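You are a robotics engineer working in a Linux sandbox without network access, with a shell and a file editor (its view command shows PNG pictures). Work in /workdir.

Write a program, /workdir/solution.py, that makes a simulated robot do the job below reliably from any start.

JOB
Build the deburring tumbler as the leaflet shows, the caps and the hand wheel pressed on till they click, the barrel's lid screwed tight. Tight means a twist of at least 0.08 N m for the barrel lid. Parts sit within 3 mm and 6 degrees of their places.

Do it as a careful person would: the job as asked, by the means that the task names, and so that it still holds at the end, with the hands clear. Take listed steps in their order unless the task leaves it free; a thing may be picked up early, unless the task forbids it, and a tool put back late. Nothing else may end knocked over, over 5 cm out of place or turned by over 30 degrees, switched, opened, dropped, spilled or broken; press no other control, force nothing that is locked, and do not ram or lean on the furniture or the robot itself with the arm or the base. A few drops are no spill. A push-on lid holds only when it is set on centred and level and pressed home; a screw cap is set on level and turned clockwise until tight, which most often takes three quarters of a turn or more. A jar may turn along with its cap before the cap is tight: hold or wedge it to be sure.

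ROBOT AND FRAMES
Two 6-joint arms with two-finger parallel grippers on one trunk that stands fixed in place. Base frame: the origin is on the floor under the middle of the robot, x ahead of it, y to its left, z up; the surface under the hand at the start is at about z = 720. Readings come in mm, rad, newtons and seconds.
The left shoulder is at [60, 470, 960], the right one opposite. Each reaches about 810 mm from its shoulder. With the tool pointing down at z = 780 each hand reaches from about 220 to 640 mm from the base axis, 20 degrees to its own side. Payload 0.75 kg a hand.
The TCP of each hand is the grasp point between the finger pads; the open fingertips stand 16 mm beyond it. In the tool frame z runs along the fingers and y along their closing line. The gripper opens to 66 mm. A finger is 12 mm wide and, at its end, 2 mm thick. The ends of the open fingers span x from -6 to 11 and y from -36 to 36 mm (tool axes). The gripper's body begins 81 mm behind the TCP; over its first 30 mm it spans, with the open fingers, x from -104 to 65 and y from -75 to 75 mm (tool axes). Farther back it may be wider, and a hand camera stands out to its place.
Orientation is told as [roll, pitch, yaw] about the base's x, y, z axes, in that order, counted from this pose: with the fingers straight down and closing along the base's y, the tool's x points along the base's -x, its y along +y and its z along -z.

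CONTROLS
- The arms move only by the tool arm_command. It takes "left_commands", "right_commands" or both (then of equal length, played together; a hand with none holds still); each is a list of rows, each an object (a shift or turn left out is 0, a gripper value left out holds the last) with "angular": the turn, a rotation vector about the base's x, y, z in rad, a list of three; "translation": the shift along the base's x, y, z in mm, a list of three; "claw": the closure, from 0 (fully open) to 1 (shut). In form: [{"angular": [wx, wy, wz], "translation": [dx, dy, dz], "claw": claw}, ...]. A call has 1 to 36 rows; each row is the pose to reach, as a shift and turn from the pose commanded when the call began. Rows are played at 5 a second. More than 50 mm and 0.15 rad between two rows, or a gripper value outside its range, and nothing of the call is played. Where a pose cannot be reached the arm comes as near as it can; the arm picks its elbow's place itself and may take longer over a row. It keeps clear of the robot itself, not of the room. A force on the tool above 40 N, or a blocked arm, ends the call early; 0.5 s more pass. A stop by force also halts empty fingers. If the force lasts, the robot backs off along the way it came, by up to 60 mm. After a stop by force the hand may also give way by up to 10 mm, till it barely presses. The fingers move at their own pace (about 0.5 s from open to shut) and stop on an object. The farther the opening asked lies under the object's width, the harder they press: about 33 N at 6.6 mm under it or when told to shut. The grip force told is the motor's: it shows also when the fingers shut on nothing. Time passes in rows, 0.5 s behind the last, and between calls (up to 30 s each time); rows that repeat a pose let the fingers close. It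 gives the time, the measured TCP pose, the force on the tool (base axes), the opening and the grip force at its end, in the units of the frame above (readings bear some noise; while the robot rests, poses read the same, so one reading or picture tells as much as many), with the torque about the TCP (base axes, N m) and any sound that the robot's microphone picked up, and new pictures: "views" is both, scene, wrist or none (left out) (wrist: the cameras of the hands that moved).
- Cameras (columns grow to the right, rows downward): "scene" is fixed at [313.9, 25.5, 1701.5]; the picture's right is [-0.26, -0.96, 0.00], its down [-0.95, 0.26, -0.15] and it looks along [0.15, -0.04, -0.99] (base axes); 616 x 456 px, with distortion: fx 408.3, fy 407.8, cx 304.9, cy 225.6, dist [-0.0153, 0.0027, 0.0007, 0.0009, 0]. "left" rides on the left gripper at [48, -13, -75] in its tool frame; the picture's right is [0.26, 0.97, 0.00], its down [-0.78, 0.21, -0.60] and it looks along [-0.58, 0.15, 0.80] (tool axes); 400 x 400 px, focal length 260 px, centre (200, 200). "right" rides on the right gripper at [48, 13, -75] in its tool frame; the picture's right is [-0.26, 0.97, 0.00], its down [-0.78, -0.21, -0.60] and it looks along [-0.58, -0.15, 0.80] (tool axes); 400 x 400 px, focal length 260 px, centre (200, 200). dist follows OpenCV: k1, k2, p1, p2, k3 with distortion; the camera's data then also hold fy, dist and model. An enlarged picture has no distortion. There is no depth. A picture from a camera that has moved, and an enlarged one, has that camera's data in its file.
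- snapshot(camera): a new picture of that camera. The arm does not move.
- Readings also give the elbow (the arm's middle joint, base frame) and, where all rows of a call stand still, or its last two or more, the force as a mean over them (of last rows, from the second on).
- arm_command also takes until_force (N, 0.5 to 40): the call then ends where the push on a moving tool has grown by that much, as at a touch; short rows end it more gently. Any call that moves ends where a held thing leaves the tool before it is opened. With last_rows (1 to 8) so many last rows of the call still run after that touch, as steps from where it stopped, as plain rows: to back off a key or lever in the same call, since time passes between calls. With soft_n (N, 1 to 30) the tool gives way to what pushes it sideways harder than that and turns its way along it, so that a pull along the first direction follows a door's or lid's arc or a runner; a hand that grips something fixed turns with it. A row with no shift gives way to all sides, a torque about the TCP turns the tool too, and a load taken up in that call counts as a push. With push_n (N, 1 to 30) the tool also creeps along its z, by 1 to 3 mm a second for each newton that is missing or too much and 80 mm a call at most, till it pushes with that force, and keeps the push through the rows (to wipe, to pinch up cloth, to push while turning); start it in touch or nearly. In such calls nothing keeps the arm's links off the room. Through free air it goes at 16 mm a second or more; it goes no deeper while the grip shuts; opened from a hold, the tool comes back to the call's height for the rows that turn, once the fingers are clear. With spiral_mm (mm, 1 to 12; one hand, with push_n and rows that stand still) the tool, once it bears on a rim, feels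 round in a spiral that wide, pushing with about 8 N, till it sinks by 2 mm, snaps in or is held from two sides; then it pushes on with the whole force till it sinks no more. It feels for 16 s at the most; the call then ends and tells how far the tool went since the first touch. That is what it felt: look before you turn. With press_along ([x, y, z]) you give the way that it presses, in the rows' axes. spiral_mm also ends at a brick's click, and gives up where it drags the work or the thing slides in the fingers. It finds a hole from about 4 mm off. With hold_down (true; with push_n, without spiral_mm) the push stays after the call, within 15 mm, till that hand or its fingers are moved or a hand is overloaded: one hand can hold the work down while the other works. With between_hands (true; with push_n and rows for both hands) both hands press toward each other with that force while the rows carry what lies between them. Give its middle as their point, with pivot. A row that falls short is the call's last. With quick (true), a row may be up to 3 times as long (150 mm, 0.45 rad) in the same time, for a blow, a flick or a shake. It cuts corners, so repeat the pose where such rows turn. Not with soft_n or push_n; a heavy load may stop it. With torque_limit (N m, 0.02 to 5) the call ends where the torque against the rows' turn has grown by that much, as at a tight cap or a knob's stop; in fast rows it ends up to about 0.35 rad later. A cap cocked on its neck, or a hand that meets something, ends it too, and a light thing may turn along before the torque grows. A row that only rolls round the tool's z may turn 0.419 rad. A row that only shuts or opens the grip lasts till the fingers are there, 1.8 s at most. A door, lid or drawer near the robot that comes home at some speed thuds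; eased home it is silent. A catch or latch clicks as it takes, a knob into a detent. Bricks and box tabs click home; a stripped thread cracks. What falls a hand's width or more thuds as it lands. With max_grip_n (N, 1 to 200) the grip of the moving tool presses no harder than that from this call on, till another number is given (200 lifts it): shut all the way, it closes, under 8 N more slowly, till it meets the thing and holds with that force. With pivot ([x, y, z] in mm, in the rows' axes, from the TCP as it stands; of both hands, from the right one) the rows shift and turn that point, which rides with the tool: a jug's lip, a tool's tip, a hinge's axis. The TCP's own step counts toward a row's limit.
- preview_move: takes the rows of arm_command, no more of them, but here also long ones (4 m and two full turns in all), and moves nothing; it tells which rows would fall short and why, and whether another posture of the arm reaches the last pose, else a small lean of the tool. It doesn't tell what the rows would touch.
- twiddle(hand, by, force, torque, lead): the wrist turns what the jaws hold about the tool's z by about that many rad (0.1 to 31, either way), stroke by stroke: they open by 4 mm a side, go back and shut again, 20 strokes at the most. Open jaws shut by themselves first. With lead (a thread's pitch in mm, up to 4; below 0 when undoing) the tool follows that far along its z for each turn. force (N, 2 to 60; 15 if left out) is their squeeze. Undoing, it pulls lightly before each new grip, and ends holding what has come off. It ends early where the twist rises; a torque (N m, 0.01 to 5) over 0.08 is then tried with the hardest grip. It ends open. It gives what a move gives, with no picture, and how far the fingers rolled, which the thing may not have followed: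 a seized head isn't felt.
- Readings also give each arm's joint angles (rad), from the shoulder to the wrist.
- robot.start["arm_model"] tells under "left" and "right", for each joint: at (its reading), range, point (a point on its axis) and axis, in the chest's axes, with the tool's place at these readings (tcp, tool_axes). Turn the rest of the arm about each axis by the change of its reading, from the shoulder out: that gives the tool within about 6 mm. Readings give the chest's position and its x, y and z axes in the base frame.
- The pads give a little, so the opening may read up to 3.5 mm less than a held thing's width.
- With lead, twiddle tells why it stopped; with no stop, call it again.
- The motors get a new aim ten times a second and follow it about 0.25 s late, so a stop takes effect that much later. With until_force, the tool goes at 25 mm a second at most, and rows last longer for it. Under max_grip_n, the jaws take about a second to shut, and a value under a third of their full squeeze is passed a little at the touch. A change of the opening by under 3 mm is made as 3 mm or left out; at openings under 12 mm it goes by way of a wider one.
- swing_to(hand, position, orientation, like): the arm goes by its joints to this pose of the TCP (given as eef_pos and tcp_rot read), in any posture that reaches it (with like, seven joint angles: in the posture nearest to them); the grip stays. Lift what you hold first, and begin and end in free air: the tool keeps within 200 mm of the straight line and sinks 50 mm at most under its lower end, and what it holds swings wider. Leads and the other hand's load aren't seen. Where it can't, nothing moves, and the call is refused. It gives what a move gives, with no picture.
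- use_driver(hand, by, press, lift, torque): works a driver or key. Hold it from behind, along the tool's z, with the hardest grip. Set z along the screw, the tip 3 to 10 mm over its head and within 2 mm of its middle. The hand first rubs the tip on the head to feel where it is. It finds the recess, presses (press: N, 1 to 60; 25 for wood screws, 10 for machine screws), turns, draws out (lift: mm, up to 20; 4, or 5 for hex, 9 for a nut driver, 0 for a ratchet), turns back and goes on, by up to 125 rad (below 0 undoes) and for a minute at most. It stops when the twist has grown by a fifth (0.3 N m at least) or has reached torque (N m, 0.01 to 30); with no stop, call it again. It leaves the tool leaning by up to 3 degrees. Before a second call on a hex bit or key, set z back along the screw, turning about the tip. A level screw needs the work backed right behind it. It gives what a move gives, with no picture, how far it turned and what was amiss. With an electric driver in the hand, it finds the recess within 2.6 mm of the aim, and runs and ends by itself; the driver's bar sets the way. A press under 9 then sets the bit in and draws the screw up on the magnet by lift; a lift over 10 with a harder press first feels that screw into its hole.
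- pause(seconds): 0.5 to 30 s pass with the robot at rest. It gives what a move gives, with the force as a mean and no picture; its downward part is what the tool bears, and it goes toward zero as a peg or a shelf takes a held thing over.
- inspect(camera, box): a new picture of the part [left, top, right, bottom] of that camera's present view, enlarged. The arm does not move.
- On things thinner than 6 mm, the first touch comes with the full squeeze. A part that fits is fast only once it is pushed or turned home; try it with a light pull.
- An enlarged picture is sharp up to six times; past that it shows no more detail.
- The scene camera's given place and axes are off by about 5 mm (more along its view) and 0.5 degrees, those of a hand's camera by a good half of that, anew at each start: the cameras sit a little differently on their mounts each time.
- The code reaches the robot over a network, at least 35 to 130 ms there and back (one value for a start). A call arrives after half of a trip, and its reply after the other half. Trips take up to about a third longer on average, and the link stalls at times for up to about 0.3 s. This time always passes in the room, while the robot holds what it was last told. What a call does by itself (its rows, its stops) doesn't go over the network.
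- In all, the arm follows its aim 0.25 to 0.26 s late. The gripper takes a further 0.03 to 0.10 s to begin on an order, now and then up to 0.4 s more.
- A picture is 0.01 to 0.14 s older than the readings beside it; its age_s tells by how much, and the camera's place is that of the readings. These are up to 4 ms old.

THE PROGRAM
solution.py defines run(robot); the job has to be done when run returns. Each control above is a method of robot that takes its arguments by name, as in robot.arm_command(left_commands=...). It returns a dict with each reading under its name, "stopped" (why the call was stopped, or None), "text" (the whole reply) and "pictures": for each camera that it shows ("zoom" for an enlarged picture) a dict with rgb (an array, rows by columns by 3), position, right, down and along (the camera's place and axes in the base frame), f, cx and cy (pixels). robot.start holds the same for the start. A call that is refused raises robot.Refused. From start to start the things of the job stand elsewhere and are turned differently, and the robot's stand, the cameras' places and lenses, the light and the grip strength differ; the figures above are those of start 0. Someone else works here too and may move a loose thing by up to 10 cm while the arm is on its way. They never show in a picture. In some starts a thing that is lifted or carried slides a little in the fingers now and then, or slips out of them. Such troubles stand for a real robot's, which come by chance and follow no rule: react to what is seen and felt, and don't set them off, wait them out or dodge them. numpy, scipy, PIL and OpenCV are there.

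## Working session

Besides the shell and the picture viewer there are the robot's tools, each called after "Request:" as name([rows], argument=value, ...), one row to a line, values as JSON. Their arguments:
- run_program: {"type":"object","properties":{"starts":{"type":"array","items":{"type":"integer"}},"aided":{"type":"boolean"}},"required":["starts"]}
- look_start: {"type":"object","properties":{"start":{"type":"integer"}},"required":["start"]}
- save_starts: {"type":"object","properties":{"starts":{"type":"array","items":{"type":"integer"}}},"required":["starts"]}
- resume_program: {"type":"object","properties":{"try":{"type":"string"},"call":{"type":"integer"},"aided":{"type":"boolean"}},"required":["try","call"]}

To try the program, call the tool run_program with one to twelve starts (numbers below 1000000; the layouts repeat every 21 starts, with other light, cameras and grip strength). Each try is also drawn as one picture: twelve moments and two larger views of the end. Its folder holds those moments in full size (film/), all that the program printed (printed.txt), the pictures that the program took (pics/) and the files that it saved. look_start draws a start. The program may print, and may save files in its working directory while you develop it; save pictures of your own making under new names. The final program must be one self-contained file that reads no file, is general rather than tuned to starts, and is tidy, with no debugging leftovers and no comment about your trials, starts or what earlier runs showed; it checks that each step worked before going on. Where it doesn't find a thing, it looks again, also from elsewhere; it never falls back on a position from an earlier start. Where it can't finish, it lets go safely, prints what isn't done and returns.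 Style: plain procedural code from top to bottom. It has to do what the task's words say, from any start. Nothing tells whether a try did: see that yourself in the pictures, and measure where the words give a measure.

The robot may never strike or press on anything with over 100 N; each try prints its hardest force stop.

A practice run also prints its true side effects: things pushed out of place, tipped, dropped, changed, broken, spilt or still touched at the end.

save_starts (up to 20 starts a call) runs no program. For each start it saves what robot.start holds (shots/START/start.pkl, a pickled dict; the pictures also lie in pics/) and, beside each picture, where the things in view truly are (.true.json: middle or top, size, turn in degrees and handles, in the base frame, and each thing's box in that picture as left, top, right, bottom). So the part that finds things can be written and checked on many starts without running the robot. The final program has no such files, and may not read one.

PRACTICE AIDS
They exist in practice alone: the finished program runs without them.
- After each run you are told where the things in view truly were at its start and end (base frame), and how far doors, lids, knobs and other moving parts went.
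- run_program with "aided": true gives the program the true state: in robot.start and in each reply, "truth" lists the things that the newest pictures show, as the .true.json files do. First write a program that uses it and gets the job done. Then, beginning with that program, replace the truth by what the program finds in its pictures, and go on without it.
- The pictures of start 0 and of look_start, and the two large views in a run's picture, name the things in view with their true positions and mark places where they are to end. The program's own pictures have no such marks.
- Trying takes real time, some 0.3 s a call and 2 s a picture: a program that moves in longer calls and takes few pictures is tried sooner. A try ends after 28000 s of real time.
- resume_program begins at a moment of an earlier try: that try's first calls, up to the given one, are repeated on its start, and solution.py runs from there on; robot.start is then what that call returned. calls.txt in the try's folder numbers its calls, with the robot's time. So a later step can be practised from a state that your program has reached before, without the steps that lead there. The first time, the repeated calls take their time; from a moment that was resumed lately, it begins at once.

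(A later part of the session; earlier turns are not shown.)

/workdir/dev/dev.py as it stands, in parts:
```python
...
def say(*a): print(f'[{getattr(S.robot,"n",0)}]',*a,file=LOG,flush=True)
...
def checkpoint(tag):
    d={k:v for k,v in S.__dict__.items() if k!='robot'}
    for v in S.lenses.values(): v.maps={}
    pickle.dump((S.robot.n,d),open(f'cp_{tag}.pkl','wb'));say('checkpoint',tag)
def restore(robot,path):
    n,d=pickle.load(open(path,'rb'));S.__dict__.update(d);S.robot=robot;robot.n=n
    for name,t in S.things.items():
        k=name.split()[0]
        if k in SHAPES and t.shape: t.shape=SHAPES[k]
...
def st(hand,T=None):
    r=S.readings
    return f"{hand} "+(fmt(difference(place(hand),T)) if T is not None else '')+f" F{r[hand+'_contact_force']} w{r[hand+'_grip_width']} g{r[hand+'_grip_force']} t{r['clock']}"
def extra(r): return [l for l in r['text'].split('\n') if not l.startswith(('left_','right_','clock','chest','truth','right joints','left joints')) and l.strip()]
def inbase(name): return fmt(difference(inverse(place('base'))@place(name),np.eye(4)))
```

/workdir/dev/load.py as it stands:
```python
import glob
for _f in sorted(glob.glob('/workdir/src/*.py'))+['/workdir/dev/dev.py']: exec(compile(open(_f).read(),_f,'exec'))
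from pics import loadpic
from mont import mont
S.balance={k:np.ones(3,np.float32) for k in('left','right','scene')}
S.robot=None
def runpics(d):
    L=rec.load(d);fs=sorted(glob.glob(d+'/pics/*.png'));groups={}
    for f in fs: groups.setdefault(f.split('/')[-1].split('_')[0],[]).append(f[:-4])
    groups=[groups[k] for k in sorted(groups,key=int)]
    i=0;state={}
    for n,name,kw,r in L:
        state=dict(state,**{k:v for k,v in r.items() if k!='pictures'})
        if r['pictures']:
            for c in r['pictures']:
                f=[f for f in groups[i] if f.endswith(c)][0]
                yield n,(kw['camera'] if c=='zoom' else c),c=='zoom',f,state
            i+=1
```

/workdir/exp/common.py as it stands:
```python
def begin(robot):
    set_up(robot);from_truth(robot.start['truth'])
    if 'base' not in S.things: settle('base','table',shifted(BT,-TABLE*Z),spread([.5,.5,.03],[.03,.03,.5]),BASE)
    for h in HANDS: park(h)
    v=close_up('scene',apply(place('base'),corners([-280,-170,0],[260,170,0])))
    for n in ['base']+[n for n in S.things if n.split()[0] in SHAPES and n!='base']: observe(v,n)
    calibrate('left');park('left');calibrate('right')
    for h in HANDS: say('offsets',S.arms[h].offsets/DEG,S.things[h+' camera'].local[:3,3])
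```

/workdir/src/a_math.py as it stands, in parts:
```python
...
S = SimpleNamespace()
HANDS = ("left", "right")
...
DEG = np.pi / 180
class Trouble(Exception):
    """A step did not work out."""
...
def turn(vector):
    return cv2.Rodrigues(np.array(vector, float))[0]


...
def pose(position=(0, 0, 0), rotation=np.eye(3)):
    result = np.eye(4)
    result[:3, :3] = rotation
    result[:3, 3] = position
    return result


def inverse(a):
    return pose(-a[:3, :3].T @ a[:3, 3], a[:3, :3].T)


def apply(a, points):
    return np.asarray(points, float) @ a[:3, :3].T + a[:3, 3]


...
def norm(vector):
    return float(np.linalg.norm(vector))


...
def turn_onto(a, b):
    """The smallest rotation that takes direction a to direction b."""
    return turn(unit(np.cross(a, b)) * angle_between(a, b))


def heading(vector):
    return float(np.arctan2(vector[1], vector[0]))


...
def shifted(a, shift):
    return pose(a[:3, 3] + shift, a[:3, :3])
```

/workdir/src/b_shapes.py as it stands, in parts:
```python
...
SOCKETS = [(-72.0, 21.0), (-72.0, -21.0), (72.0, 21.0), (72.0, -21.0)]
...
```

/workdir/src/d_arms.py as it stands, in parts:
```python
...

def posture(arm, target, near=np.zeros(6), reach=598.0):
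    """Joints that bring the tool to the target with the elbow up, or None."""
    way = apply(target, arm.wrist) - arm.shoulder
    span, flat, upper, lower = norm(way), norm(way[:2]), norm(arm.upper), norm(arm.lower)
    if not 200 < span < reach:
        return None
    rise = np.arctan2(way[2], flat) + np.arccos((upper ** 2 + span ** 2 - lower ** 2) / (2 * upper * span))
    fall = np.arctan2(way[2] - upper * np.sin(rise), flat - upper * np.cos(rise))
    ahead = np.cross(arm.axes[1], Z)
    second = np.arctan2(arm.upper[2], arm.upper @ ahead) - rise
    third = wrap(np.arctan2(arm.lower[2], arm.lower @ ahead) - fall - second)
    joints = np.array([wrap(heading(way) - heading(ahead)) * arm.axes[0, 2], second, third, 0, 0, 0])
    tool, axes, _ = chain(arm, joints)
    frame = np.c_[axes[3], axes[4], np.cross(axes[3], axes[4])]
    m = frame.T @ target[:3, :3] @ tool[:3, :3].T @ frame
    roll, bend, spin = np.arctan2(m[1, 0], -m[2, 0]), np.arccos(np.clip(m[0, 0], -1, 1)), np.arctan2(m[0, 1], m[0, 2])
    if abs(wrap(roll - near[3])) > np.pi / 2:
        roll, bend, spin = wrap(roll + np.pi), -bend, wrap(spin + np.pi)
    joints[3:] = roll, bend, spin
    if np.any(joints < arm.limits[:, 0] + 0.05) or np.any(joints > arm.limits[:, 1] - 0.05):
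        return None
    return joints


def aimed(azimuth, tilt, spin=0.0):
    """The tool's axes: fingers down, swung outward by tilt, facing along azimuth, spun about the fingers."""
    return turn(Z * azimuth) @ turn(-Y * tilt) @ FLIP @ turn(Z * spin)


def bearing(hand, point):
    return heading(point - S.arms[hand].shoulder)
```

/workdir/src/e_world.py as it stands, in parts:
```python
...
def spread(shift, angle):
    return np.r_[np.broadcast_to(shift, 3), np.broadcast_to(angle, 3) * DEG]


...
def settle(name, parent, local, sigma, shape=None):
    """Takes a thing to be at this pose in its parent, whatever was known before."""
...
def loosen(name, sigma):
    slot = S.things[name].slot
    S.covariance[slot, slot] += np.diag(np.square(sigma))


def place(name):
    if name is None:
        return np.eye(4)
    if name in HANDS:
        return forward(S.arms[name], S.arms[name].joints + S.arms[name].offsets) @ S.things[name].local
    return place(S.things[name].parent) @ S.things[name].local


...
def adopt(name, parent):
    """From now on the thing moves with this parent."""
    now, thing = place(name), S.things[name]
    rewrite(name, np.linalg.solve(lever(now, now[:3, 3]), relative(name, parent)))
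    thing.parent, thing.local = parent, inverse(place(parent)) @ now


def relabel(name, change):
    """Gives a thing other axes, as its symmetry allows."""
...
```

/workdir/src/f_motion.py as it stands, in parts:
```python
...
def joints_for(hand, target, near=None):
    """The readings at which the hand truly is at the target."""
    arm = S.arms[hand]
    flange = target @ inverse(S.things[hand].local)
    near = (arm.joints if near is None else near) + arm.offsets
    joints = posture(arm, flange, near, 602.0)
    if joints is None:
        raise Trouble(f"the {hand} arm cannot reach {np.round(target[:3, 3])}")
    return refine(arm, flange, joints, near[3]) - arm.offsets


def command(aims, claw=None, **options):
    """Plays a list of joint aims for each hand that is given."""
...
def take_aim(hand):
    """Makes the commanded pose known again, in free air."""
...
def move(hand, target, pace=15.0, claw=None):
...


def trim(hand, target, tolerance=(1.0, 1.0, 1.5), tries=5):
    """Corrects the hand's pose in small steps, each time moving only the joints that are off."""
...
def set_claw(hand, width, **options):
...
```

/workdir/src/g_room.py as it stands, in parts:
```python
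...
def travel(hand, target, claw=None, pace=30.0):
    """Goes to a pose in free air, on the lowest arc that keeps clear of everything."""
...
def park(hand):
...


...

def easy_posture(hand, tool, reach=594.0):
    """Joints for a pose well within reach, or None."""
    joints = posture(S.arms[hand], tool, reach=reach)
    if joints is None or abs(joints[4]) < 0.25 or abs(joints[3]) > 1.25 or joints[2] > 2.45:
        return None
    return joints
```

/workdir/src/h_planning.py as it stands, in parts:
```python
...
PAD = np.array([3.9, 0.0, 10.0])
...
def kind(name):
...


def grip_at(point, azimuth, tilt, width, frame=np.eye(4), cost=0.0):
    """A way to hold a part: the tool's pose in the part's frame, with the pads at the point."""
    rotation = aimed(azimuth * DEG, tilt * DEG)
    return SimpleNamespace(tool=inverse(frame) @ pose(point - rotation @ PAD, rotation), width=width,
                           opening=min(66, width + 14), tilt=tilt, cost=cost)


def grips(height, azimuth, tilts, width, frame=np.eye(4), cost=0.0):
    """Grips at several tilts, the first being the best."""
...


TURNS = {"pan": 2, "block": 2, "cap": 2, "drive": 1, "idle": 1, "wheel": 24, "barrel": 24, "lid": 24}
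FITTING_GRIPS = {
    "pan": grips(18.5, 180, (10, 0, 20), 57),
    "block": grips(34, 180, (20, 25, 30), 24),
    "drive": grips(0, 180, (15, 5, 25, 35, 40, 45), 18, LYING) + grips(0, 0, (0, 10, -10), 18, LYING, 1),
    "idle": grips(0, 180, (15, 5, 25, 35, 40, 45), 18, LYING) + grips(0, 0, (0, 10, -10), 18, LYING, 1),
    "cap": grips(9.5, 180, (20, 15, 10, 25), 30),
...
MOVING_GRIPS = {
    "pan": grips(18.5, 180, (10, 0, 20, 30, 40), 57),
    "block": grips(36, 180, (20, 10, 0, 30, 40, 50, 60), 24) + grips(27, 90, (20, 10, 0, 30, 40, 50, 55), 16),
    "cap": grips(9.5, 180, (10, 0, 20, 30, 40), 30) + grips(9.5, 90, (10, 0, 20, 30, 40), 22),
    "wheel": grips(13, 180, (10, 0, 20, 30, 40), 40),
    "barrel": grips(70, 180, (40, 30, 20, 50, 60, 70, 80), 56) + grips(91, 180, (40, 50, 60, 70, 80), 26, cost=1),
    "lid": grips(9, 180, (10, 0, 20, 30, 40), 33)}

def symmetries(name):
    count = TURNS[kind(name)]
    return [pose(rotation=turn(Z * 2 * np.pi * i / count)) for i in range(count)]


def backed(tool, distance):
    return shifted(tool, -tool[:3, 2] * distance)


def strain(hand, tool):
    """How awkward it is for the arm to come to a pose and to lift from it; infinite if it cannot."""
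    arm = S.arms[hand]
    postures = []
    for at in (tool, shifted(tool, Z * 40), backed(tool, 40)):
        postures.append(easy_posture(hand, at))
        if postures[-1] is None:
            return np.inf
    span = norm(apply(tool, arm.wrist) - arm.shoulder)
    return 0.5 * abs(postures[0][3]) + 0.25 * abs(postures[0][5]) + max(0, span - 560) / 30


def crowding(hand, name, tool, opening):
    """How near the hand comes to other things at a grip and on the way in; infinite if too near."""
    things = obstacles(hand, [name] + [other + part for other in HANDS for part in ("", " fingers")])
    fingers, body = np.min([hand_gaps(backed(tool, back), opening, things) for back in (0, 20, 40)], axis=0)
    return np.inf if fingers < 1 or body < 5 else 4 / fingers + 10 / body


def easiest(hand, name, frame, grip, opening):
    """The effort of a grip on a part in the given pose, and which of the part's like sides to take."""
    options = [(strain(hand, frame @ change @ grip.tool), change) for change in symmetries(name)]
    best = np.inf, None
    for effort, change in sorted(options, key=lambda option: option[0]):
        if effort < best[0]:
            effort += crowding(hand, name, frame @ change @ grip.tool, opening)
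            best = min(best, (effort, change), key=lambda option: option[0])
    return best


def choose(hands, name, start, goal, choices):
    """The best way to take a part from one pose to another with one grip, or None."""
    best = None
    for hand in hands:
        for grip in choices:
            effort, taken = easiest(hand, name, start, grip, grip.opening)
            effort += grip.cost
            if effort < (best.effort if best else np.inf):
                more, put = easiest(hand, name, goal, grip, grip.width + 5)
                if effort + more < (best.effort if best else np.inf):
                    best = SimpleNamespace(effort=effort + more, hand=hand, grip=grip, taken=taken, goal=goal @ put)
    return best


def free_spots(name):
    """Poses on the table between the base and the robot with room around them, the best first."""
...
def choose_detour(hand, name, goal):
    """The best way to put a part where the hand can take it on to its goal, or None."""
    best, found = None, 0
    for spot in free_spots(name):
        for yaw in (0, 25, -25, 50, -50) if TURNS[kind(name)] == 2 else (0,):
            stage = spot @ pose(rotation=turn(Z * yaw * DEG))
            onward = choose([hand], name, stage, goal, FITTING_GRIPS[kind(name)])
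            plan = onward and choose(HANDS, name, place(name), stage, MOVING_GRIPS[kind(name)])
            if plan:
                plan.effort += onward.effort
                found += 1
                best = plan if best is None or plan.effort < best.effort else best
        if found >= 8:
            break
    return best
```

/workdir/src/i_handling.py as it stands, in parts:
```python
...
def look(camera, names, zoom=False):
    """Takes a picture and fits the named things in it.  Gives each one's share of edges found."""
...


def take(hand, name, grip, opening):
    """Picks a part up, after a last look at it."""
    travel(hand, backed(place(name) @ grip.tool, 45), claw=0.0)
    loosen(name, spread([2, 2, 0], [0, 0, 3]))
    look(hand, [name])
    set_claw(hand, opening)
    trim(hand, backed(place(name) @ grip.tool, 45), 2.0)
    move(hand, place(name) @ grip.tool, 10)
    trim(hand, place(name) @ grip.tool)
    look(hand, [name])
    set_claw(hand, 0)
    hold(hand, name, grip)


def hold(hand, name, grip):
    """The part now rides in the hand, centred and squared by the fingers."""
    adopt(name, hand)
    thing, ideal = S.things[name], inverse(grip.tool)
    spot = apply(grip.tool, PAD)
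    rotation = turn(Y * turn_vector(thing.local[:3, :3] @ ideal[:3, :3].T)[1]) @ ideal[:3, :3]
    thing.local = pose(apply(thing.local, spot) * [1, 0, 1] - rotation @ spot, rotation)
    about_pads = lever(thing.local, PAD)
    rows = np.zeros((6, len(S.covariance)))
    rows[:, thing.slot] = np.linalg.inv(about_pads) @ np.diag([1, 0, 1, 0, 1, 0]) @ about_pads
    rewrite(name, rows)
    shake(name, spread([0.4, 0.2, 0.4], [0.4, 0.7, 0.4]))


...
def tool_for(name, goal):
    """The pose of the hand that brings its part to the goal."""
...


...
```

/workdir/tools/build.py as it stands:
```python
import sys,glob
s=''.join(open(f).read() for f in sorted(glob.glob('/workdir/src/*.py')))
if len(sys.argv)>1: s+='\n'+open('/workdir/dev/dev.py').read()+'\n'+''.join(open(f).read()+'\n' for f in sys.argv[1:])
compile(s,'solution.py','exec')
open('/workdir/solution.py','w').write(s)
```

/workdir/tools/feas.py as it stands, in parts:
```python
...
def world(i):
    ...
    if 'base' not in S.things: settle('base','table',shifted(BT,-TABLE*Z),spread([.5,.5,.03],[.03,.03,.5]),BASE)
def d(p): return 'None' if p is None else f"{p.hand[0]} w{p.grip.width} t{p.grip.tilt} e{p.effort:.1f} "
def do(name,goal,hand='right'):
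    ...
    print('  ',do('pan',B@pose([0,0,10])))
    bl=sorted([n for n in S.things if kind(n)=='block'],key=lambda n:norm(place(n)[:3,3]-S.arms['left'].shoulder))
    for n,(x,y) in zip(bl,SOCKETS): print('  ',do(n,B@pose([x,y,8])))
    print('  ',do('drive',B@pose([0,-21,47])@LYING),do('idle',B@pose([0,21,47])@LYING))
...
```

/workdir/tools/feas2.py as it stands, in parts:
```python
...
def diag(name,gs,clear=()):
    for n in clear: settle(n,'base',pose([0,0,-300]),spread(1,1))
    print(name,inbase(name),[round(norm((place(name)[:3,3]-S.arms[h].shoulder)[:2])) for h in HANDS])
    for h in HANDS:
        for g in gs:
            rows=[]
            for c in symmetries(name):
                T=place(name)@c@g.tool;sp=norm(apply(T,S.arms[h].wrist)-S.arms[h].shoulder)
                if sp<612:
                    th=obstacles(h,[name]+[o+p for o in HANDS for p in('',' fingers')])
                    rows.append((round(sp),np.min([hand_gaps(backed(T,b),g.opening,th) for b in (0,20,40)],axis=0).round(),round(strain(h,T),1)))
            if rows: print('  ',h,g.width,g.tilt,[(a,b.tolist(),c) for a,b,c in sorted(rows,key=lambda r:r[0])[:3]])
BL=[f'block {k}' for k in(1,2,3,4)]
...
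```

```bash
cd /workdir && cat runs/012_start1/dev.txt; cat runs/012_start1/calls.txt | tail -5
```

```text
[24] 35 aim [ 0.83  0.75  1.04 -0.06  0.68  0.  ] q [ 0.83  0.8   1.03 -0.06  0.69  0.  ] [-0.01  0.11 -3.24 -0.3   0.12  0.01]
[25] 40 aim [ 0.83  0.71  1.15 -0.06  0.52  0.  ] q [ 0.83  0.75  1.16 -0.06  0.53  0.  ] [-0.83  0.17 -2.61 -0.18  0.24  0.08]
[26] 45 aim [ 0.83  0.68  1.25 -0.06  0.36  0.01] q [ 0.83  0.72  1.26 -0.07  0.37  0.02] [-0.13 -1.26 -1.18 -0.15 -0.05 -0.25]
[27] 50 aim [ 0.82  0.66  1.34 -0.06  0.21  0.  ] q [ 0.83  0.7   1.34 -0.07  0.22  0.02] [ 0.03 -0.25 -1.83 -0.22  0.22 -0.18]
[28] 55 aim [ 0.82  0.65  1.41 -0.06  0.06  0.  ] q [ 0.83  0.69  1.42 -0.04  0.06 -0.02] [ 0.17 -0.96 -1.48  0.01 -0.07  0.06]
[29] 60 aim [ 0.83  0.65  1.47 -0.05 -0.08 -0.01] q [ 0.83  0.69  1.47  0.02 -0.07 -0.08] [-1.6   1.3  -1.18 -0.27  0.24 -0.01]
[30] 65 aim [ 0.83  0.69  1.52 -0.06 -0.22  0.  ] q [ 0.83  0.7   1.51 -0.05 -0.22 -0.01] [ 1.43 -0.6  -1.51 -0.11  0.07 -0.23]
[31] 70 aim [ 0.83  0.7   1.55 -0.06 -0.36  0.01] q [ 0.83  0.71  1.56 -0.05 -0.36 -0.  ] [-0.37 -0.82 -1.04 -0.02 -0.02 -0.14]
[32] 75 aim [ 0.83  0.73  1.58 -0.06 -0.5   0.01] q [ 0.83  0.73  1.58 -0.06 -0.49  0.01] [-0.07 -0.32 -1.22 -0.09  0.33 -0.08]
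[33] 80 aim [ 0.83  0.76  1.59 -0.06 -0.63  0.  ] q [ 0.83  0.76  1.59 -0.07 -0.62  0.01] [-0.33  0.76 -0.35 -0.2   0.01  0.33]
[34] 55 aim [ 0.83  0.66  1.39 -0.06  0.07  0.01] q [ 0.83  0.69  1.41 -0.04  0.07 -0.02] [-2.73  2.36 -0.67 -0.28  0.01  0.52]
[35] 30 aim [ 0.82  0.84  0.88 -0.06  0.86  0.01] q [ 0.83  0.85  0.9  -0.06  0.86  0.  ] [ 0.36 -1.05 -1.12 -0.2  -0.03 -0.09]
[37] 35 aim [ 0.82  0.75  1.04 -0.03  0.68 -0.05] q [ 0.82  0.79  1.04 -0.03  0.69 -0.05] [-0.77  0.46 -2.07 -0.08  0.18 -0.05]
[38] 40 aim [ 0.82  0.71  1.15 -0.01  0.52 -0.07] q [ 0.82  0.75  1.16 -0.    0.53 -0.08] [-1.2  -0.34 -1.77 -0.15  0.41  0.27]
[39] 45 aim [ 0.82  0.68  1.25  0.01  0.37 -0.09] q [ 0.82  0.72  1.25  0.    0.38 -0.08] [-0.22 -0.46 -1.94 -0.31  0.26 -0.1 ]
[40] 50 aim [ 0.82  0.66  1.34  0.06  0.22 -0.14] q [ 0.82  0.7   1.34  0.05  0.22 -0.13] [-0.19 -0.69 -1.92 -0.23 -0.01 -0.08]
[41] 55 aim [ 0.82  0.65  1.41  0.22  0.07 -0.3 ] q [ 0.82  0.69  1.41  0.22  0.08 -0.31] [-0.17 -1.64 -0.98 -0.5   0.04 -0.1 ]
[42] 60 aim [ 0.83  0.66  1.47  0.02 -0.08 -0.09] q [ 0.83  0.69  1.47  0.05 -0.07 -0.11] [-1.8   0.57 -0.88 -0.79 -0.18 -1.42]
[43] 65 aim [ 0.81  0.69  1.52 -0.23 -0.23  0.16] q [ 0.82  0.7   1.52 -0.2  -0.22  0.13] [-0.74  0.22 -1.76 -0.17  0.3  -0.47]
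[44] 70 aim [ 0.81  0.7   1.55 -0.18 -0.37  0.1 ] q [ 0.82  0.71  1.55 -0.17 -0.36  0.09] [-0.65  0.73 -1.42 -0.33  0.03  0.07]
[45] 75 aim [ 0.81  0.73  1.58 -0.15 -0.5   0.07] q [ 0.82  0.73  1.58 -0.14 -0.49  0.06] [-0.35 -0.75 -1.77 -0.22  0.17 -0.2 ]
[46] 80 aim [ 0.81  0.76  1.59 -0.13 -0.63  0.05] q [ 0.82  0.76  1.59 -0.13 -0.62  0.05] [-0.45  0.1  -0.83 -0.35  0.16  0.05]
[47] 55 aim [ 0.83  0.66  1.39  0.01  0.08 -0.08] q [ 0.83  0.69  1.41 -0.06  0.07 -0.03] [-2.19  1.8   0.82 -0.93 -0.88 -0.56]
[48] 30 aim [ 0.82  0.84  0.88 -0.03  0.86 -0.04] q [ 0.82  0.85  0.89 -0.04  0.86 -0.04] [-1.26  1.04 -0.86 -0.07  0.29  0.02]
[50] 35 aim [ 0.79  0.76  1.02  0.1   0.7  -0.27] q [ 0.79  0.8   1.02  0.09  0.71 -0.26] [ 0.45 -0.55 -1.65 -0.24  0.15  0.02]
[51] 40 aim [ 0.79  0.72  1.14  0.16  0.55 -0.33] q [ 0.79  0.76  1.14  0.16  0.55 -0.33] [ 0.2  -0.2  -1.46 -0.15  0.03  0.16]
[52] 45 aim [ 0.78  0.69  1.24  0.27  0.4  -0.44] q [ 0.79  0.73  1.24  0.26  0.41 -0.43] [-0.74 -0.58 -1.98 -0.44  0.04  0.08]
[53] 50 aim [ 0.78  0.67  1.32  0.47  0.27 -0.63] q [ 0.78  0.71  1.32  0.46  0.28 -0.63] [-0.4   1.25 -1.6  -0.32  0.11  0.2 ]
[54] 55 aim [ 0.78  0.66  1.39  0.88  0.17 -1.05] q [ 0.78  0.7   1.39  0.85  0.18 -1.02] [-0.92  1.08 -0.94 -0.66  0.21  0.11]
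[55] 60 aim [ 0.77  0.66  1.44  1.6   0.16 -1.77] q [ 0.77  0.7   1.44  1.56  0.16 -1.73] [-1.13  0.77 -0.79 -0.74  0.75  0.44]
[56] 65 aim [ 0.77  0.7   1.5   2.24  0.24 -2.4 ] q [ 0.77  0.7   1.5   2.25  0.24 -2.42] [-0.34  0.31 -1.03 -0.27  0.02  0.33]
[57] 70 aim [ 0.77  0.71  1.54  2.52  0.36 -2.68] q [ 0.77  0.72  1.54  2.52  0.35 -2.68] [-0.79 -0.57 -2.49 -0.21  0.3  -0.13]
[58] 75 aim [ 0.76  0.74  1.56  2.65  0.48 -2.81] q [ 0.77  0.74  1.56  2.65  0.47 -2.81] [ 0.09  0.35 -1.64 -0.33 -0.05 -0.02]
[59] 80 aim [ 0.76  0.76  1.58  2.72  0.61 -2.88] q [ 0.76  0.77  1.57  2.71  0.59 -2.87] [ 0.73  0.45 -0.24 -0.18  0.15  0.05]
[60] 55 aim [ 0.78  0.66  1.39  1.08  0.17 -1.25] q [ 0.78  0.7   1.4   1.07  0.17 -1.24] [-1.26  1.83  0.14  1.03 -0.2   0.45]
[61] 30 aim [ 0.8   0.85  0.86  0.05  0.88 -0.22] q [ 0.8   0.86  0.88  0.05  0.88 -0.22] [ 0.26 -1.31 -0.33 -0.19  0.07 -0.07]
57 88.8 s arm_command
58 90.0 s arm_command
59 91.1 s arm_command
60 94.5 s arm_command
61 97.3 s arm_command
```

```bash
cd /workdir && python3 - <<'E'
s=open('src/g_room.py').read()
a=s.index('def easy_posture')
s=s[:a]+'''def easy_posture(hand, tool, reach=593.0, near=np.zeros(6)):
    """Joints for a pose well within reach, or None."""
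    joints = posture(S.arms[hand], tool, near, reach)
    return None if joints is None or abs(joints[3]) > 2.2 or joints[2] > 2.45 else joints
'''
open('src/g_room.py','w').write(s)
s=open('src/h_planning.py').read()
a=s.index('def symmetries');b=s.index('def backed')
s=s[:a]+'''def symmetries(hand, name, frame):
    """Turns about its axis that leave a part as it is; of a standing round part, those that face the arm."""
    angles = np.array([0, np.pi][:SIDES.get(kind(name), 2)])
    if kind(name) in ROUND and frame[2, 2] > 0.7:
        angles = bearing(hand, frame[:3, 3]) - heading(-frame[:3, 0]) + np.arange(-6, 7) * 15 * DEG
    return [pose(rotation=turn(Z * angle)) for angle in angles]


'''+s[b:]
s=s.replace('''TURNS = {"pan": 2, "block": 2, "cap": 2, "drive": 1, "idle": 1, "wheel": 24, "barrel": 24, "lid": 24}''','''SIDES = {"drive": 1, "idle": 1}
ROUND = ("wheel", "barrel", "lid")''')
s=s.replace("for change in symmetries(name)]","for change in symmetries(hand, name, frame)]")
s=s.replace("if TURNS[kind(name)] == 2 else (0,)","if kind(name) not in ROUND else (0,)")
a=s.index('def strain');b=s.index('def crowding')
s=s[:a]+'''def strain(hand, tool):
    """How awkward it is for the arm to come to a pose and to lift from it; infinite if it cannot."""
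    joints, rolls = np.zeros(6), []
    for at in (backed(tool, 40), tool, shifted(tool, Z * 40)):
        joints = easy_posture(hand, at, near=joints)
        if joints is None:
            return np.inf
        rolls.append(joints[3])
    span = norm(apply(tool, S.arms[hand].wrist) - S.arms[hand].shoulder)
    return 0.4 * abs(rolls[1]) + np.ptp(rolls) + 0.25 * abs(joints[5]) + max(0, span - 560) / 30


'''+s[b:]
s=s.replace("(40, 30, 20, 50, 60, 70, 80), 56) + grips(91, 180, (40, 50, 60, 70, 80), 26, cost=1)","(40, 30, 20, 50, 60, 65, 70, 75), 56)")
open('src/h_planning.py','w').write(s)
s=open('tools/feas2.py').read().replace("symmetries(name)","symmetries(h,name,place(name))")
open('tools/feas2.py','w').write(s)
E
python3 tools/feas.py $(seq 0 19) > v/feas.txt;  grep -E "None|start" v/feas.txt | tr '\n' ';' | cut -c1-3000; echo; grep barrel v/feas.txt; grep -E "e[4-9]\.|e1[0-9]\." v/feas.txt; grep wheel v/feas.txt
```

```text
start 0;   block 1[-283.  -11.] via NoneNone1.7s;   wheel[201.  21.] via NoneNone3.7s;   barrel[-193.   40.] via NoneNone2.8s;start 1;   wheel[156.  13.] via NoneNone4.1s;start 2;   wheel[201.   1.] via NoneNone3.7s;start 3;   wheel[173.  25.] via NoneNone3.9s;start 4;   drive[-94. 112.] r w18 t35 e2.9 0.0s idle[-98. 161.] None0.0s;   wheel[ 66. 140.] via NoneNone3.6s;start 5;   wheel[110. 122.] via NoneNone3.7s;start 6;start 7;start 8;   wheel[173.  11.] via NoneNone4.1s;start 9;   block 4[-151.   42.] via NoneNone2.4s;   wheel[155.  23.] via NoneNone4.0s;start 10;   block 2[-160.  -16.] via NoneNone2.3s;   wheel[104.  95.] via NoneNone4.0s;start 11;   wheel[199.   4.] via NoneNone3.9s;start 12;   block 4[-130.   27.] via NoneNone2.2s;   wheel[157.   8.] via NoneNone3.9s;   barrel[-187.   98.] via NoneNone2.7s;start 13;   drive[-85. 112.] r w18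 t35 e3.1 0.0s idle[-100.  159.] None0.0s;   wheel[209.  13.] via NoneNone3.8s;   barrel[-218.   31.] via NoneNone2.7s;start 14;   block 1[-268.  -12.] via NoneNone1.1s;   wheel[182.  21.] via NoneNone4.0s;start 15;   block 1[-276.  -40.] via NoneNone2.0s;   block 4[-169.   12.] via NoneNone1.9s;   drive[-79. 111.] r w18 t35 e2.8 0.0s idle[-92. 158.] None0.0s;   wheel[165.  13.] via NoneNone3.9s;start 16;   wheel[186.  23.] via NoneNone4.0s;start 17;   wheel[100. 110.] via NoneNone3.9s;start 18;   wheel[134.  23.] via NoneNone2.8s;start 19;   wheel[136.   2.] via NoneNone3.9s;

   barrel[-193.   40.] via NoneNone2.8s
   barrel[-177.   17.] via l w56 t60 e3.5 [  90. -140.]r w56 t75 e2.4 1.8s
   barrel[-148.   22.] via r w56 t50 e3.7 [  90. -140.]r w56 t75 e2.4 2.4s
   barrel[-159.   91.] via r w56 t60 e4.0 [  90. -140.]r w56 t75 e2.4 1.6s
   barrel[-183.   19.] via l w56 t60 e3.5 [  90. -140.]r w56 t75 e2.4 1.5s
   barrel[-206.   30.] via l w56 t70 e3.7 [  90. -140.]r w56 t75 e2.4 1.2s
   barrel[-158.   65.] via r w56 t50 e4.0 [  90. -140.]r w56 t75 e2.4 1.6s
   barrel[-146.   96.] via r w56 t50 e3.6 [  90. -140.]r w56 t75 e2.4 1.7s
   barrel[-163.   11.] via l w56 t60 e3.7 [  90. -140.]r w56 t75 e2.4 1.9s
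   barrel[-217.    5.] via l w56 t60 e3.4 [  90. -140.]r w56 t75 e2.4 1.4s
   barrel[-243.    4.] via l w56 t65 e3.5 [  90. -140.]r w56 t75 e2.4 1.3s
   barrel[-145.   69.] via r w56 t50 e3.7 [  90. -140.]r w56 t75 e2.4 1.9s
   barrel[-187.   98.] via NoneNone2.7s
   barrel[-218.   31.] via NoneNone2.7s
   barrel[-140.   45.] via r w56 t40 e3.7 [  90. -140.]r w56 t75 e2.4 2.1s
   barrel[-235.   28.] via l w56 t65 e3.8 [  90. -140.]r w56 t75 e2.4 1.0s
   barrel[-156.    4.] via l w56 t50 e3.5 [  90. -140.]r w56 t75 e2.4 2.2s
   barrel[-188.   17.] via l w56 t60 e3.4 [  90. -140.]r w56 t75 e2.4 1.3s
   barrel[-213.    6.] via l w56 t60 e3.4 [  90. -140.]r w56 t75 e2.4 1.3s
   barrel[-106.  119.] r w56 t75 e4.1 0.1s
   wheel[156.  13.] via NoneNone4.1s
   pan[ -71. -133.] r w57 t20 e5.0 0.0s
   block 4[-153. -119.] via l w24 t20 e4.1 [   0. -140.]r w24 t20 e2.0 0.5s
   barrel[-159.   91.] via r w56 t60 e4.0 [  90. -140.]r w56 t75 e2.4 1.6s
   block 4[-136.   -6.] via l w16 t50 e5.0 [   0. -140.]r w24 t20 e1.7 0.4s
   barrel[-158.   65.] via r w56 t50 e4.0 [  90. -140.]r w56 t75 e2.4 1.6s
   pan[ -52. -142.] r w57 t10 e4.0 0.0s
   block 3[-252.  -45.] via l w16 t50 e4.7 [   0. -140.]r w24 t20 e1.7 0.3s
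   wheel[173.  11.] via NoneNone4.1s
   wheel[155.  23.] via NoneNone4.0s
   wheel[104.  95.] via NoneNone4.0s
   pan[ -71. -121.] r w57 t20 e5.1 0.0s
   block 3[-125.  -15.] via l w16 t40 e6.0 [   0. -120.]r w24 t20 e1.2 0.5s
   wheel[182.  21.] via NoneNone4.0s
   pan[ -83. -144.] r w57 t20 e5.4 0.0s
   wheel[186.  23.] via NoneNone4.0s
   pan[ -56. -131.] r w57 t10 e4.1 0.0s
   block 2[-200.  -16.] via l w16 t50 e4.9 [   0. -140.]r w24 t20 e1.7 0.3s
   barrel[-106.  119.] r w56 t75 e4.1 0.1s
   wheel[201.  21.] via NoneNone3.7s
   wheel[156.  13.] via NoneNone4.1s
   wheel[201.   1.] via NoneNone3.7s
   wheel[173.  25.] via NoneNone3.9s
   wheel[ 66. 140.] via NoneNone3.6s
   wheel[110. 122.] via NoneNone3.7s
   wheel[156.  22.] r w40 t-35 e2.3 0.3s
   wheel[187.  23.] r w40 t-35 e1.8 0.2s
   wheel[173.  11.] via NoneNone4.1s
   wheel[155.  23.] via NoneNone4.0s
   wheel[104.  95.] via NoneNone4.0s
   wheel[199.   4.] via NoneNone3.9s
   wheel[157.   8.] via NoneNone3.9s
   wheel[209.  13.] via NoneNone3.8s
   wheel[182.  21.] via NoneNone4.0s
   wheel[165.  13.] via NoneNone3.9s
   wheel[186.  23.] via NoneNone4.0s
   wheel[100. 110.] via NoneNone3.9s
   wheel[134.  23.] via NoneNone2.8s
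   wheel[136.   2.] via NoneNone3.9s
```

```bash
cd /workdir && sed -i 's/joints\[2\] > 2.45/joints[2] > 2.62/' src/g_room.py && cat > /tmp/t.py <<'E'
exec(open('/workdir/tools/feas2.py').read().split("if __name__")[0])
world(9);n='block 4'
for b in BL+['pan']:
    if b!=n: settle(b,'base',pose([0,0,-300]),spread(1,1))
for g in MOVING_GRIPS['block']:
    print(g.width,g.tilt,[round(easiest(h,n,place(n),g,g.opening)[0],1) for h in HANDS],[round(easiest('right',n,s,g,30)[0],1) for s in free_spots(n)[:6]])
world(0);n='barrel'
for b in BL+['pan','wheel']+[f'cap {k}' for k in(1,2,3,4)]:settle(b,'base',pose([0,0,-300]),spread(1,1))
for g in MOVING_GRIPS[n]:
    print(g.width,g.tilt,[round(easiest(h,n,place(n),g,g.opening)[0],1) for h in HANDS],[round(easiest('left',n,s,g,30)[0],1) for s in free_spots(n)[:6]])
for g in FITTING_GRIPS[n]: print(g.tilt,easiest('right',n,place('base')@pose([210,-60,28],turn(-Y*np.pi/2)),g,61)[0])
E
python3 /tmp/t.py
```

```text
Traceback (most recent call last):
  File "/tmp/t.py", line 1, in <module>
    exec(open('/workdir/tools/feas2.py').read().split("if __name__")[0])
    ~~~~^^^^^^^^^^^^^^^^^^^^^^^^^^^^^^^^^^^^^^^^^^^^^^^^^^^^^^^^^^^^^^^^
  File "<string>", line 1
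    exec(open('/workdir/tools/feas.py').read().split("
                                                     ^
SyntaxError: unterminated string literal (detected at line 1)
```

```bash
cd /workdir && sed -i "1s/.*/__name__='x';exec(open('\/workdir\/tools\/feas.py').read());BL=[f'block {k}' for k in(1,2,3,4)]/" /tmp/t.py && python3 /tmp/t.py 2>&1 | sed 's/np.float64//g'
```

```text
24 20 [inf, inf] [(0.5), (0.5), (0.4), (0.4), (0.5), (0.5)]
24 10 [inf, inf] [(0.4), (0.4), (0.4), (0.5), (0.4), (0.4)]
24 0 [inf, inf] [(0.6), (0.7), inf, inf, (0.4), (0.4)]
24 30 [inf, inf] [(0.6), (0.6), (0.5), (0.6), (0.7), (0.7)]
24 40 [inf, inf] [(1.9), (1.7), (1.2), (1.2), (2.0), (1.9)]
24 50 [inf, (1.9)] [(0.8), (0.9), (1.0), (1.1), (0.8), (0.9)]
24 60 [inf, inf] [(0.8), (0.8), (0.8), (0.8), (0.8), (1.0)]
16 20 [inf, inf] [(1.0), (0.9), (1.9), (1.9), (1.0), (1.0)]
16 10 [inf, inf] [(0.8), (0.9), (1.8), inf, (0.8), (0.8)]
16 0 [inf, inf] [(0.8), (0.9), inf, inf, (0.7), (0.7)]
16 30 [inf, inf] [(1.1), (1.0), inf, inf, (1.1), (1.1)]
16 40 [inf, inf] [(1.5), (1.4), inf, inf, (1.3), (1.3)]
16 50 [inf, inf] [(2.3), (2.2), inf, inf, (2.0), (2.0)]
16 55 [inf, inf] [inf, inf, inf, inf, inf, inf]
56 40 [inf, inf] [(0.4), (0.4), (0.4), (0.4), (0.4), (0.4)]
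56 30 [inf, inf] [(0.4), (0.4), (0.4), (0.4), (0.4), (0.4)]
56 20 [inf, inf] [(0.4), (0.4), (0.4), (0.4), (0.4), (0.4)]
56 50 [inf, inf] [(0.4), (0.4), (0.4), (0.4), (0.4), (0.4)]
56 60 [inf, inf] [(0.4), (0.4), (0.4), (0.4), (0.4), (0.4)]
56 65 [inf, inf] [(0.4), (0.4), (0.4), (0.4), (0.4), (0.4)]
56 70 [inf, inf] [(0.4), (0.4), (0.4), (0.4), (0.4), (0.4)]
56 75 [inf, inf] [(0.4), (0.4), (0.4), (0.4), (0.4), (0.4)]
65 0.3910428232349788
60 0.39943452571062005
70 0.3826252560480366
75 0.37438654155321743
```

```bash
cd /workdir && cat > /tmp/t.py <<'E'
__name__='x';exec(open('/workdir/tools/feas.py').read());BL=[f'block {k}' for k in(1,2,3,4)]
world(0);a=S.arms['left'];print(a.upper,a.lower,a.shoulder,a.points[0],a.wrist)
a.limits[1,1]+=.3
for h in (27,36,70,78,91):
  for lim in (1.17,1.21):
    best=[]
    for t in range(30,91,5):
        for d in np.arange(820,600,-1):
            R=aimed(0,t*DEG);T=pose(np.r_[a.shoulder[:2]+[d,0],720+h]-R@PAD,R);j=posture(a,T,reach=596)
            if j is not None and j[1]<lim: best.append((t,int(d)));break
    print(h,lim,best)
for i in range(20):
    world(i);print(i,[round(norm((place('barrel')[:3,3]-S.arms[h].shoulder)[:2])) for h in HANDS],end='; ')
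E
python3 /tmp/t.py 2>&1 | sed 's/np.float64//g'
```

```text
[ 59.53   0.02 300.  ] [  0.03  -0.02 300.03] [ 60.09 470.09 960.  ] [ 60.09 470.09 912.  ] [  -0.08   -0.02 -199.84]
27 1.17 [(30, 686), (35, 699), (40, 709), (45, 718), (50, 724), (55, 727), (60, 728), (65, 725), (70, 719), (75, 708), (80, 692), (85, 669), (90, 637)]
27 1.21 [(30, 692), (35, 705), (40, 716), (45, 725), (50, 732), (55, 736), (60, 738), (65, 736), (70, 731), (75, 722), (80, 708), (85, 689), (90, 662)]
36 1.17 [(30, 689), (35, 702), (40, 713), (45, 722), (50, 728), (55, 733), (60, 734), (65, 732), (70, 726), (75, 717), (80, 702), (85, 682), (90, 655)]
36 1.21 [(30, 694), (35, 707), (40, 719), (45, 729), (50, 736), (55, 741), (60, 743), (65, 742), (70, 738), (75, 730), (80, 718), (85, 700), (90, 677)]
70 1.17 [(30, 697), (35, 710), (40, 723), (45, 733), (50, 742), (55, 748), (60, 752), (65, 753), (70, 751), (75, 745), (80, 736), (85, 722), (90, 704)]
70 1.21 [(30, 697), (35, 713), (40, 727), (45, 739), (50, 748), (55, 755), (60, 759), (65, 761), (70, 760), (75, 755), (80, 747), (85, 735), (90, 719)]
78 1.17 [(30, 697), (35, 712), (40, 725), (45, 736), (50, 744), (55, 751), (60, 755), (65, 757), (70, 755), (75, 750), (80, 742), (85, 729), (90, 713)]
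78 1.21 [(30, 697), (35, 712), (40, 727), (45, 741), (50, 750), (55, 757), (60, 762), (65, 765), (70, 764), (75, 760), (80, 753), (85, 742), (90, 727)]
91 1.17 [(30, 696), (35, 712), (40, 727), (45, 738), (50, 748), (55, 756), (60, 761), (65, 763), (70, 762), (75, 759), (80, 752), (85, 741), (90, 726)]
91 1.21 [(30, 696), (35, 712), (40, 727), (45, 741), (50, 753), (55, 761), (60, 767), (65, 770), (70, 770), (75, 768), (80, 762), (85, 752), (90, 739)]
0 [760, 758]; 1 [735, 739]; 2 [738, 711]; 3 [808, 732]; 4 [738, 746]; 5 [751, 770]; 6 [782, 727]; 7 [812, 720]; 8 [728, 724]; 9 [728, 778]; 10 [732, 804]; 11 [784, 714]; 12 [817, 760]; 13 [754, 781]; 14 [761, 706]; 15 [753, 799]; 16 [721, 717]; 17 [737, 750]; 18 [729, 774]; 19 [834, 687]; 
```

```bash
cd /workdir && python3 - <<'E'
s=open('src/d_arms.py').read()
s=s.replace("if np.any(joints < arm.limits[:, 0] + 0.05) or np.any(joints > arm.limits[:, 1] - 0.05):","if np.any(joints - arm.offsets < arm.limits[:, 0] + margin) or np.any(joints - arm.offsets > arm.limits[:, 1] - margin):")
s=s.replace("def posture(arm, target, near=np.zeros(6), reach=598.0):","def posture(arm, target, near, reach, margin):")
open('src/d_arms.py','w').write(s)
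s=open('src/f_motion.py').read()
s=s.replace("posture(arm, flange, near, 602.0)","posture(arm, flange, near, 603.0, -0.02)")
open('src/f_motion.py','w').write(s)
s=open('src/g_room.py').read()
s=s.replace("posture(S.arms[hand], tool, near, reach)","posture(S.arms[hand], tool, near, reach, 0.005)")
open('src/g_room.py','w').write(s)
s=open('src/h_planning.py').read()
a=s.index('def grip_at');b=s.index('SIDES =')
s=s[:a]+'''def grips(height, azimuth, tilts, width, frame=np.eye(4), cost=0.0, short=0.0, skews=(0,)):
    """Ways to hold a part, the best first: the tool's pose in the part's frame.

    The pads are at the given height, short of the part's axis by so much.  With a skew the hand comes in askew,
    and the part turns to face the fingers as they close.
    """
    result = []
    for skew in skews:
        for tilt in tilts:
            rotation = aimed(azimuth * DEG, tilt * DEG)
            tool = pose(Z * height - turn(Z * azimuth * DEG) @ X * short - rotation @ PAD, rotation)
            result.append(SimpleNamespace(
                tool=inverse(frame) @ tool, approach=inverse(frame) @ pose(rotation=turn(Z * skew * DEG)) @ tool,
                width=width, opening=min(66, width + 14 + abs(skew) / 3), tilt=tilt,
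                cost=cost + abs(tilt - tilts[0]) / 60 + abs(skew) / 8))
    return result


'''+s[b:]
s=s.replace('''"block": grips(36, 180, (20, 10, 0, 30, 40, 50, 60), 24) + grips(27, 90, (20, 10, 0, 30, 40, 50, 55), 16),''',
'''"block": grips(36, 180, (20, 10, 0, 30, 40, 50), 24) + grips(27, 90, (20, 10, 0, 30, 40, 50), 16)
    + grips(40, 180, (50, 58), 24, cost=1.5, short=3, skews=(0, 12, -12, 24, -24))
    + grips(29, 90, (48, 55), 16, cost=1.5, short=5, skews=(0, 12, -12, 24, -24)),''')
s=s.replace('''grips(70, 180, (40, 30, 20, 50, 60, 65, 70, 75), 56)''','''grips(70, 180, (40, 30, 20, 50, 60, 65), 56) + grips(76, 180, (65, 60, 70), 56, cost=1.5, short=4)
    + grips(78, 180, (65, 70), 56, cost=3, short=10)''')
s=s.replace("def easiest(hand, name, frame, grip, opening):","def easiest(hand, name, frame, tool, opening):")
s=s.replace("frame @ change @ grip.tool","frame @ change @ tool")
s=s.replace("easiest(hand, name, start, grip, grip.opening)","easiest(hand, name, start, grip.approach, grip.opening)")
s=s.replace("easiest(hand, name, goal, grip, grip.width + 5)","easiest(hand, name, goal, grip.tool, grip.width + 5)")
s=s.replace('''    span = norm(apply(tool, S.arms[hand].wrist) - S.arms[hand].shoulder)
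    return 0.4 * abs(rolls[1]) + np.ptp(rolls) + 0.25 * abs(joints[5]) + max(0, span - 560) / 30''','''    span = norm(apply(tool, S.arms[hand].wrist) - S.arms[hand].shoulder)
    stretch = max(0, span - 560) / 30 + max(0, postures[1][1] - 1.1) * 15
    return 0.4 * abs(postures[1][3]) + np.ptp(postures, axis=0)[3] + 0.25 * abs(joints[5]) + stretch''')
s=s.replace("joints, rolls = np.zeros(6), []","joints, postures = np.zeros(6), []").replace("rolls.append(joints[3])","postures.append(joints)")
open('src/h_planning.py','w').write(s)
s=open('tools/feas.py').read()
s=s.replace("bl=sorted([n for n in S.things if kind(n)=='block'],key=lambda n:norm(place(n)[:3,3]-S.arms['left'].shoulder))","bl=sorted([n for n in S.things if kind(n)=='block'],key=lambda n:-place(n)[:3,3]@place('base')[:3,1])")
s=s.replace("zip(bl,SOCKETS)","zip(bl,SOCKETS[::-1])").replace("[210,-60,28]","[200,-110,28]").replace('t{p.grip.tilt} e','t{p.grip.tilt} c{p.grip.cost:.1f} e')
open('tools/feas.py','w').write(s)
E
python3 tools/feas.py $(seq 0 19) > v/feas.txt;  grep -E "None|start" v/feas.txt | tr '\n' ';' | cut -c1-3000; echo;  grep -E "e[4-9]\.|e1[0-9]\." v/feas.txt; grep wheel v/feas.txt
```

```text
start 0;start 1;start 2;start 3;start 4;start 5;start 6;start 7;start 8;start 9;start 10;start 11;start 12;start 13;   drive[-85. 112.] r w18 t35 c0.3 e3.2 0.0s idle[-100.  159.] None0.0s;start 14;   block 1[-268.  -12.] via NoneNone1.7s;start 15;   drive[-79. 111.] r w18 t35 c0.3 e2.8 0.0s idle[-92. 158.] None0.0s;start 16;start 17;start 18;start 19;

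   block 1[-283.  -11.] via l w16 t48 c4.5 e13.3 [  30. -140.]r w24 t20 c0.0 e1.1 0.4s
   block 3[-231.  -50.] via l w16 t30 c0.2 e4.0 [  30. -140.]r w24 t20 c0.0 e1.9 0.6s
   barrel[-193.   40.] via l w56 t65 c0.4 e4.6 [  90. -140.]r w56 t65 c0.0 e1.2 1.8s
   pan[ -71. -133.] r w57 t20 c0.2 e5.0 0.0s
   drive[-103.   96.] r w18 t35 c0.3 e3.6 0.0s idle[-102.  147.] r w18 t35 c0.3 e4.4 0.0s
   barrel[-148.   22.] r w56 t60 c0.1 e5.5 0.1s
   drive[-94. 112.] r w18 t35 c0.3 e2.9 0.0s idle[-98. 161.] r w18 t35 c0.3 e6.3 0.0s
   block 4[-136.   -6.] via r w24 t40 c0.3 e4.4 [   0. -140.]r w24 t20 c0.0 e1.3 1.2s
   pan[ -52. -142.] r w57 t20 c0.2 e4.8 0.0s
   block 3[-252.  -45.] via l w16 t40 c0.3 e6.7 [   0. -120.]r w24 t20 c0.0 e1.8 0.6s
   block 4[-151.   42.] via r w24 t50 c0.5 e5.5 [   0. -120.]r w24 t20 c0.0 e1.1 0.8s
   block 3[-128.  -50.] r w24 t30 c0.2 e4.5 0.0s
   block 2[-160.  -16.] via r w24 t50 c0.5 e6.4 [   0. -140.]r w24 t20 c0.0 e1.1 0.7s
   block 3[-212.  -75.] via l w16 t30 c0.2 e4.2 [   0. -120.]r w24 t20 c0.0 e1.8 0.6s
   pan[ -71. -121.] r w57 t20 c0.2 e5.1 0.0s
   block 4[-130.   27.] via r w24 t40 c0.3 e5.7 [   0. -140.]r w24 t20 c0.0 e1.3 0.8s
   block 3[-125.  -15.] r w24 t30 c0.2 e5.0 0.0s
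   barrel[-187.   98.] via r w56 t65 c0.4 e5.0 [  90. -140.]r w56 t65 c0.0 e1.2 1.4s
   barrel[-140.   45.] r w56 t60 c0.1 e4.2 0.1s
   pan[ -83. -144.] r w57 t20 c0.2 e5.9 0.0s
   block 4[-169.   12.] via r w24 t50 c3.0 e9.0 [ -30. -120.]r w24 t20 c0.0 e1.1 0.5s
   block 1[-276.  -40.] via l w16 t48 c3.0 e7.6 [ -30. -140.]r w24 t20 c0.0 e1.8 0.5s
   pan[ -56. -131.] r w57 t20 c0.2 e4.8 0.0s
   block 4[-185.  -54.] via l w16 t30 c0.2 e7.1 [   0. -120.]r w24 t20 c0.0 e1.8 0.6s
   block 2[-200.  -16.] via l w16 t40 c0.3 e5.9 [   0. -120.]r w24 t20 c0.0 e1.2 0.5s
   wheel[201.  21.] r w40 t-25 c0.0 e1.5 0.2s
   wheel[156.  13.] r w40 t-35 c0.2 e2.1 0.3s
   wheel[201.   1.] r w40 t-25 c0.0 e1.6 0.2s
   wheel[173.  25.] r w40 t-20 c0.1 e1.9 0.3s
   wheel[ 66. 140.] r w40 t-20 c0.1 e2.1 0.1s
   wheel[110. 122.] r w40 t-20 c0.1 e2.1 0.2s
   wheel[156.  22.] r w40 t-35 c0.2 e2.3 0.3s
   wheel[187.  23.] r w40 t-25 c0.0 e1.7 0.2s
   wheel[173.  11.] r w40 t-30 c0.1 e1.8 0.3s
   wheel[155.  23.] r w40 t-30 c0.1 e2.0 0.3s
   wheel[104.  95.] r w40 t-25 c0.0 e1.7 0.2s
   wheel[199.   4.] r w40 t-25 c0.0 e1.6 0.2s
   wheel[157.   8.] r w40 t-25 c0.0 e2.1 0.3s
   wheel[209.  13.] r w40 t-25 c0.0 e1.4 0.2s
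   wheel[182.  21.] r w40 t-25 c0.0 e1.7 0.2s
   wheel[165.  13.] r w40 t-30 c0.1 e1.9 0.2s
   wheel[186.  23.] r w40 t-25 c0.0 e1.6 0.2s
   wheel[100. 110.] r w40 t-20 c0.1 e1.8 0.2s
   wheel[134.  23.] r w40 t-35 c0.2 e2.9 0.3s
   wheel[136.   2.] r w40 t-15 c0.2 e3.3 0.3s
```

```bash
cd /workdir && python3 - <<'E'
s=open('src/i_handling.py').read()
a=s.index('def take(');b=s.index('def hold(')
s=s[:a]+'''def take(name, plan):
    """Picks a part up, after a last look at it."""
    hand, grip = plan.hand, plan.grip
    relabel(name, plan.taken)
    travel(hand, backed(place(name) @ grip.approach, 40), claw=0.0)
    loosen(name, spread([2, 2, 0], [0, 0, 3]))
    look(hand, [name])
    set_claw(hand, grip.opening)
    move(hand, backed(place(name) @ grip.approach, 28))
    move(hand, place(name) @ grip.approach, 10)
    trim(hand, place(name) @ grip.approach)
    look(hand, [name])
    set_claw(hand, 0)
    hold(hand, name, grip)
    move(hand, shifted(place(hand), Z * 30))
    look(hand, [name])


def let_go(hand, name, parent, opening):
    """Opens the fingers, backs away and looks at the part."""
    set_claw(hand, opening)
    adopt(name, parent)
    move(hand, backed(place(hand), 35))
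    loosen(name, spread(1, 1.5))


def put_down(name, plan):
    """Stands a held part on the table."""
    hand, goal = plan.hand, tool_for(name, plan.goal)
    travel(hand, shifted(goal, Z * 25))
    move(hand, shifted(goal, Z * 4), 10)
    trim(hand, shifted(goal, Z * 4), 2.0)
    move(hand, shifted(goal, Z * -2.5), 4)
    let_go(hand, name, "table", plan.grip.opening)
    local = S.things[name].local
    settle(name, "table", pose(local[:3, 3] * [1, 1, 0], turn_onto(local[:3, 2], Z) @ local[:3, :3]),
           spread([1.5, 1.5, 0.03], [0.03, 0.03, 2.5]))
    look(hand, [name])


def fetch(name, goal):
    """Takes a part in the right hand with a grip that reaches its goal, moving it nearer first if need be."""
    plan = choose(["right"], name, place(name), goal, FITTING_GRIPS[kind(name)])
    if plan is None or plan.effort > 4:
        detour = choose_detour("right", name, goal) if kind(name) in MOVING_GRIPS else None
        if detour and (plan is None or detour.effort < plan.effort + 2):
            if detour.hand != "right":
                park("right")
            take(name, detour)
            put_down(name, detour)
            if detour.hand != "right":
                park(detour.hand)
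            plan = choose(["right"], name, place(name), goal, FITTING_GRIPS[kind(name)])
    if plan is None:
        raise Trouble(f"no grip takes the {name} to its place")
    take(name, plan)
    return plan


'''+s[b:]
open('src/i_handling.py','w').write(s)
E
cat > exp/e5.py <<'E'
def run(robot):
    robot=rec.Rec(robot);restore(robot,'/workdir/runs/011_start1/cp_pan done.pkl')
    settle('pan','base',pose([0,0,10]),spread(1,1))
    h='right'
    bl=sorted([n for n in S.things if kind(n)=='block'],key=lambda n:-place(n)[:3,3]@place('base')[:3,1])
    for n,(x,y) in zip(bl,SOCKETS[::-1]):
        plan=fetch(n,place('base')@pose([x,y,8]));say(n,st(h),plan.grip.tilt)
        rot=(inverse(place('base'))@plan.goal)[:3,:3]
        goal=lambda z:tool_for(n,place('base')@pose([x,y,20+z],rot))
        travel(h,goal(30));move(h,goal(5));look(h,['base',n]);trim(h,goal(4));say(st(h),inbase(n));checkpoint(n)
        r=command({h:[S.arms[h].aim]*2},push_n=8,spiral_mm=3,press_along=[0,0,-1]);say(st(h),inbase(n),extra(r))
        look(h,['base',n]);say(inbase(n))
        let_go(h,n,'base',30);take_aim(h);look(h,['base',n]);say(inbase(n))
E
python3 tools/build.py exp/common.py exp/e5.py
```

```text
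(no output)
```

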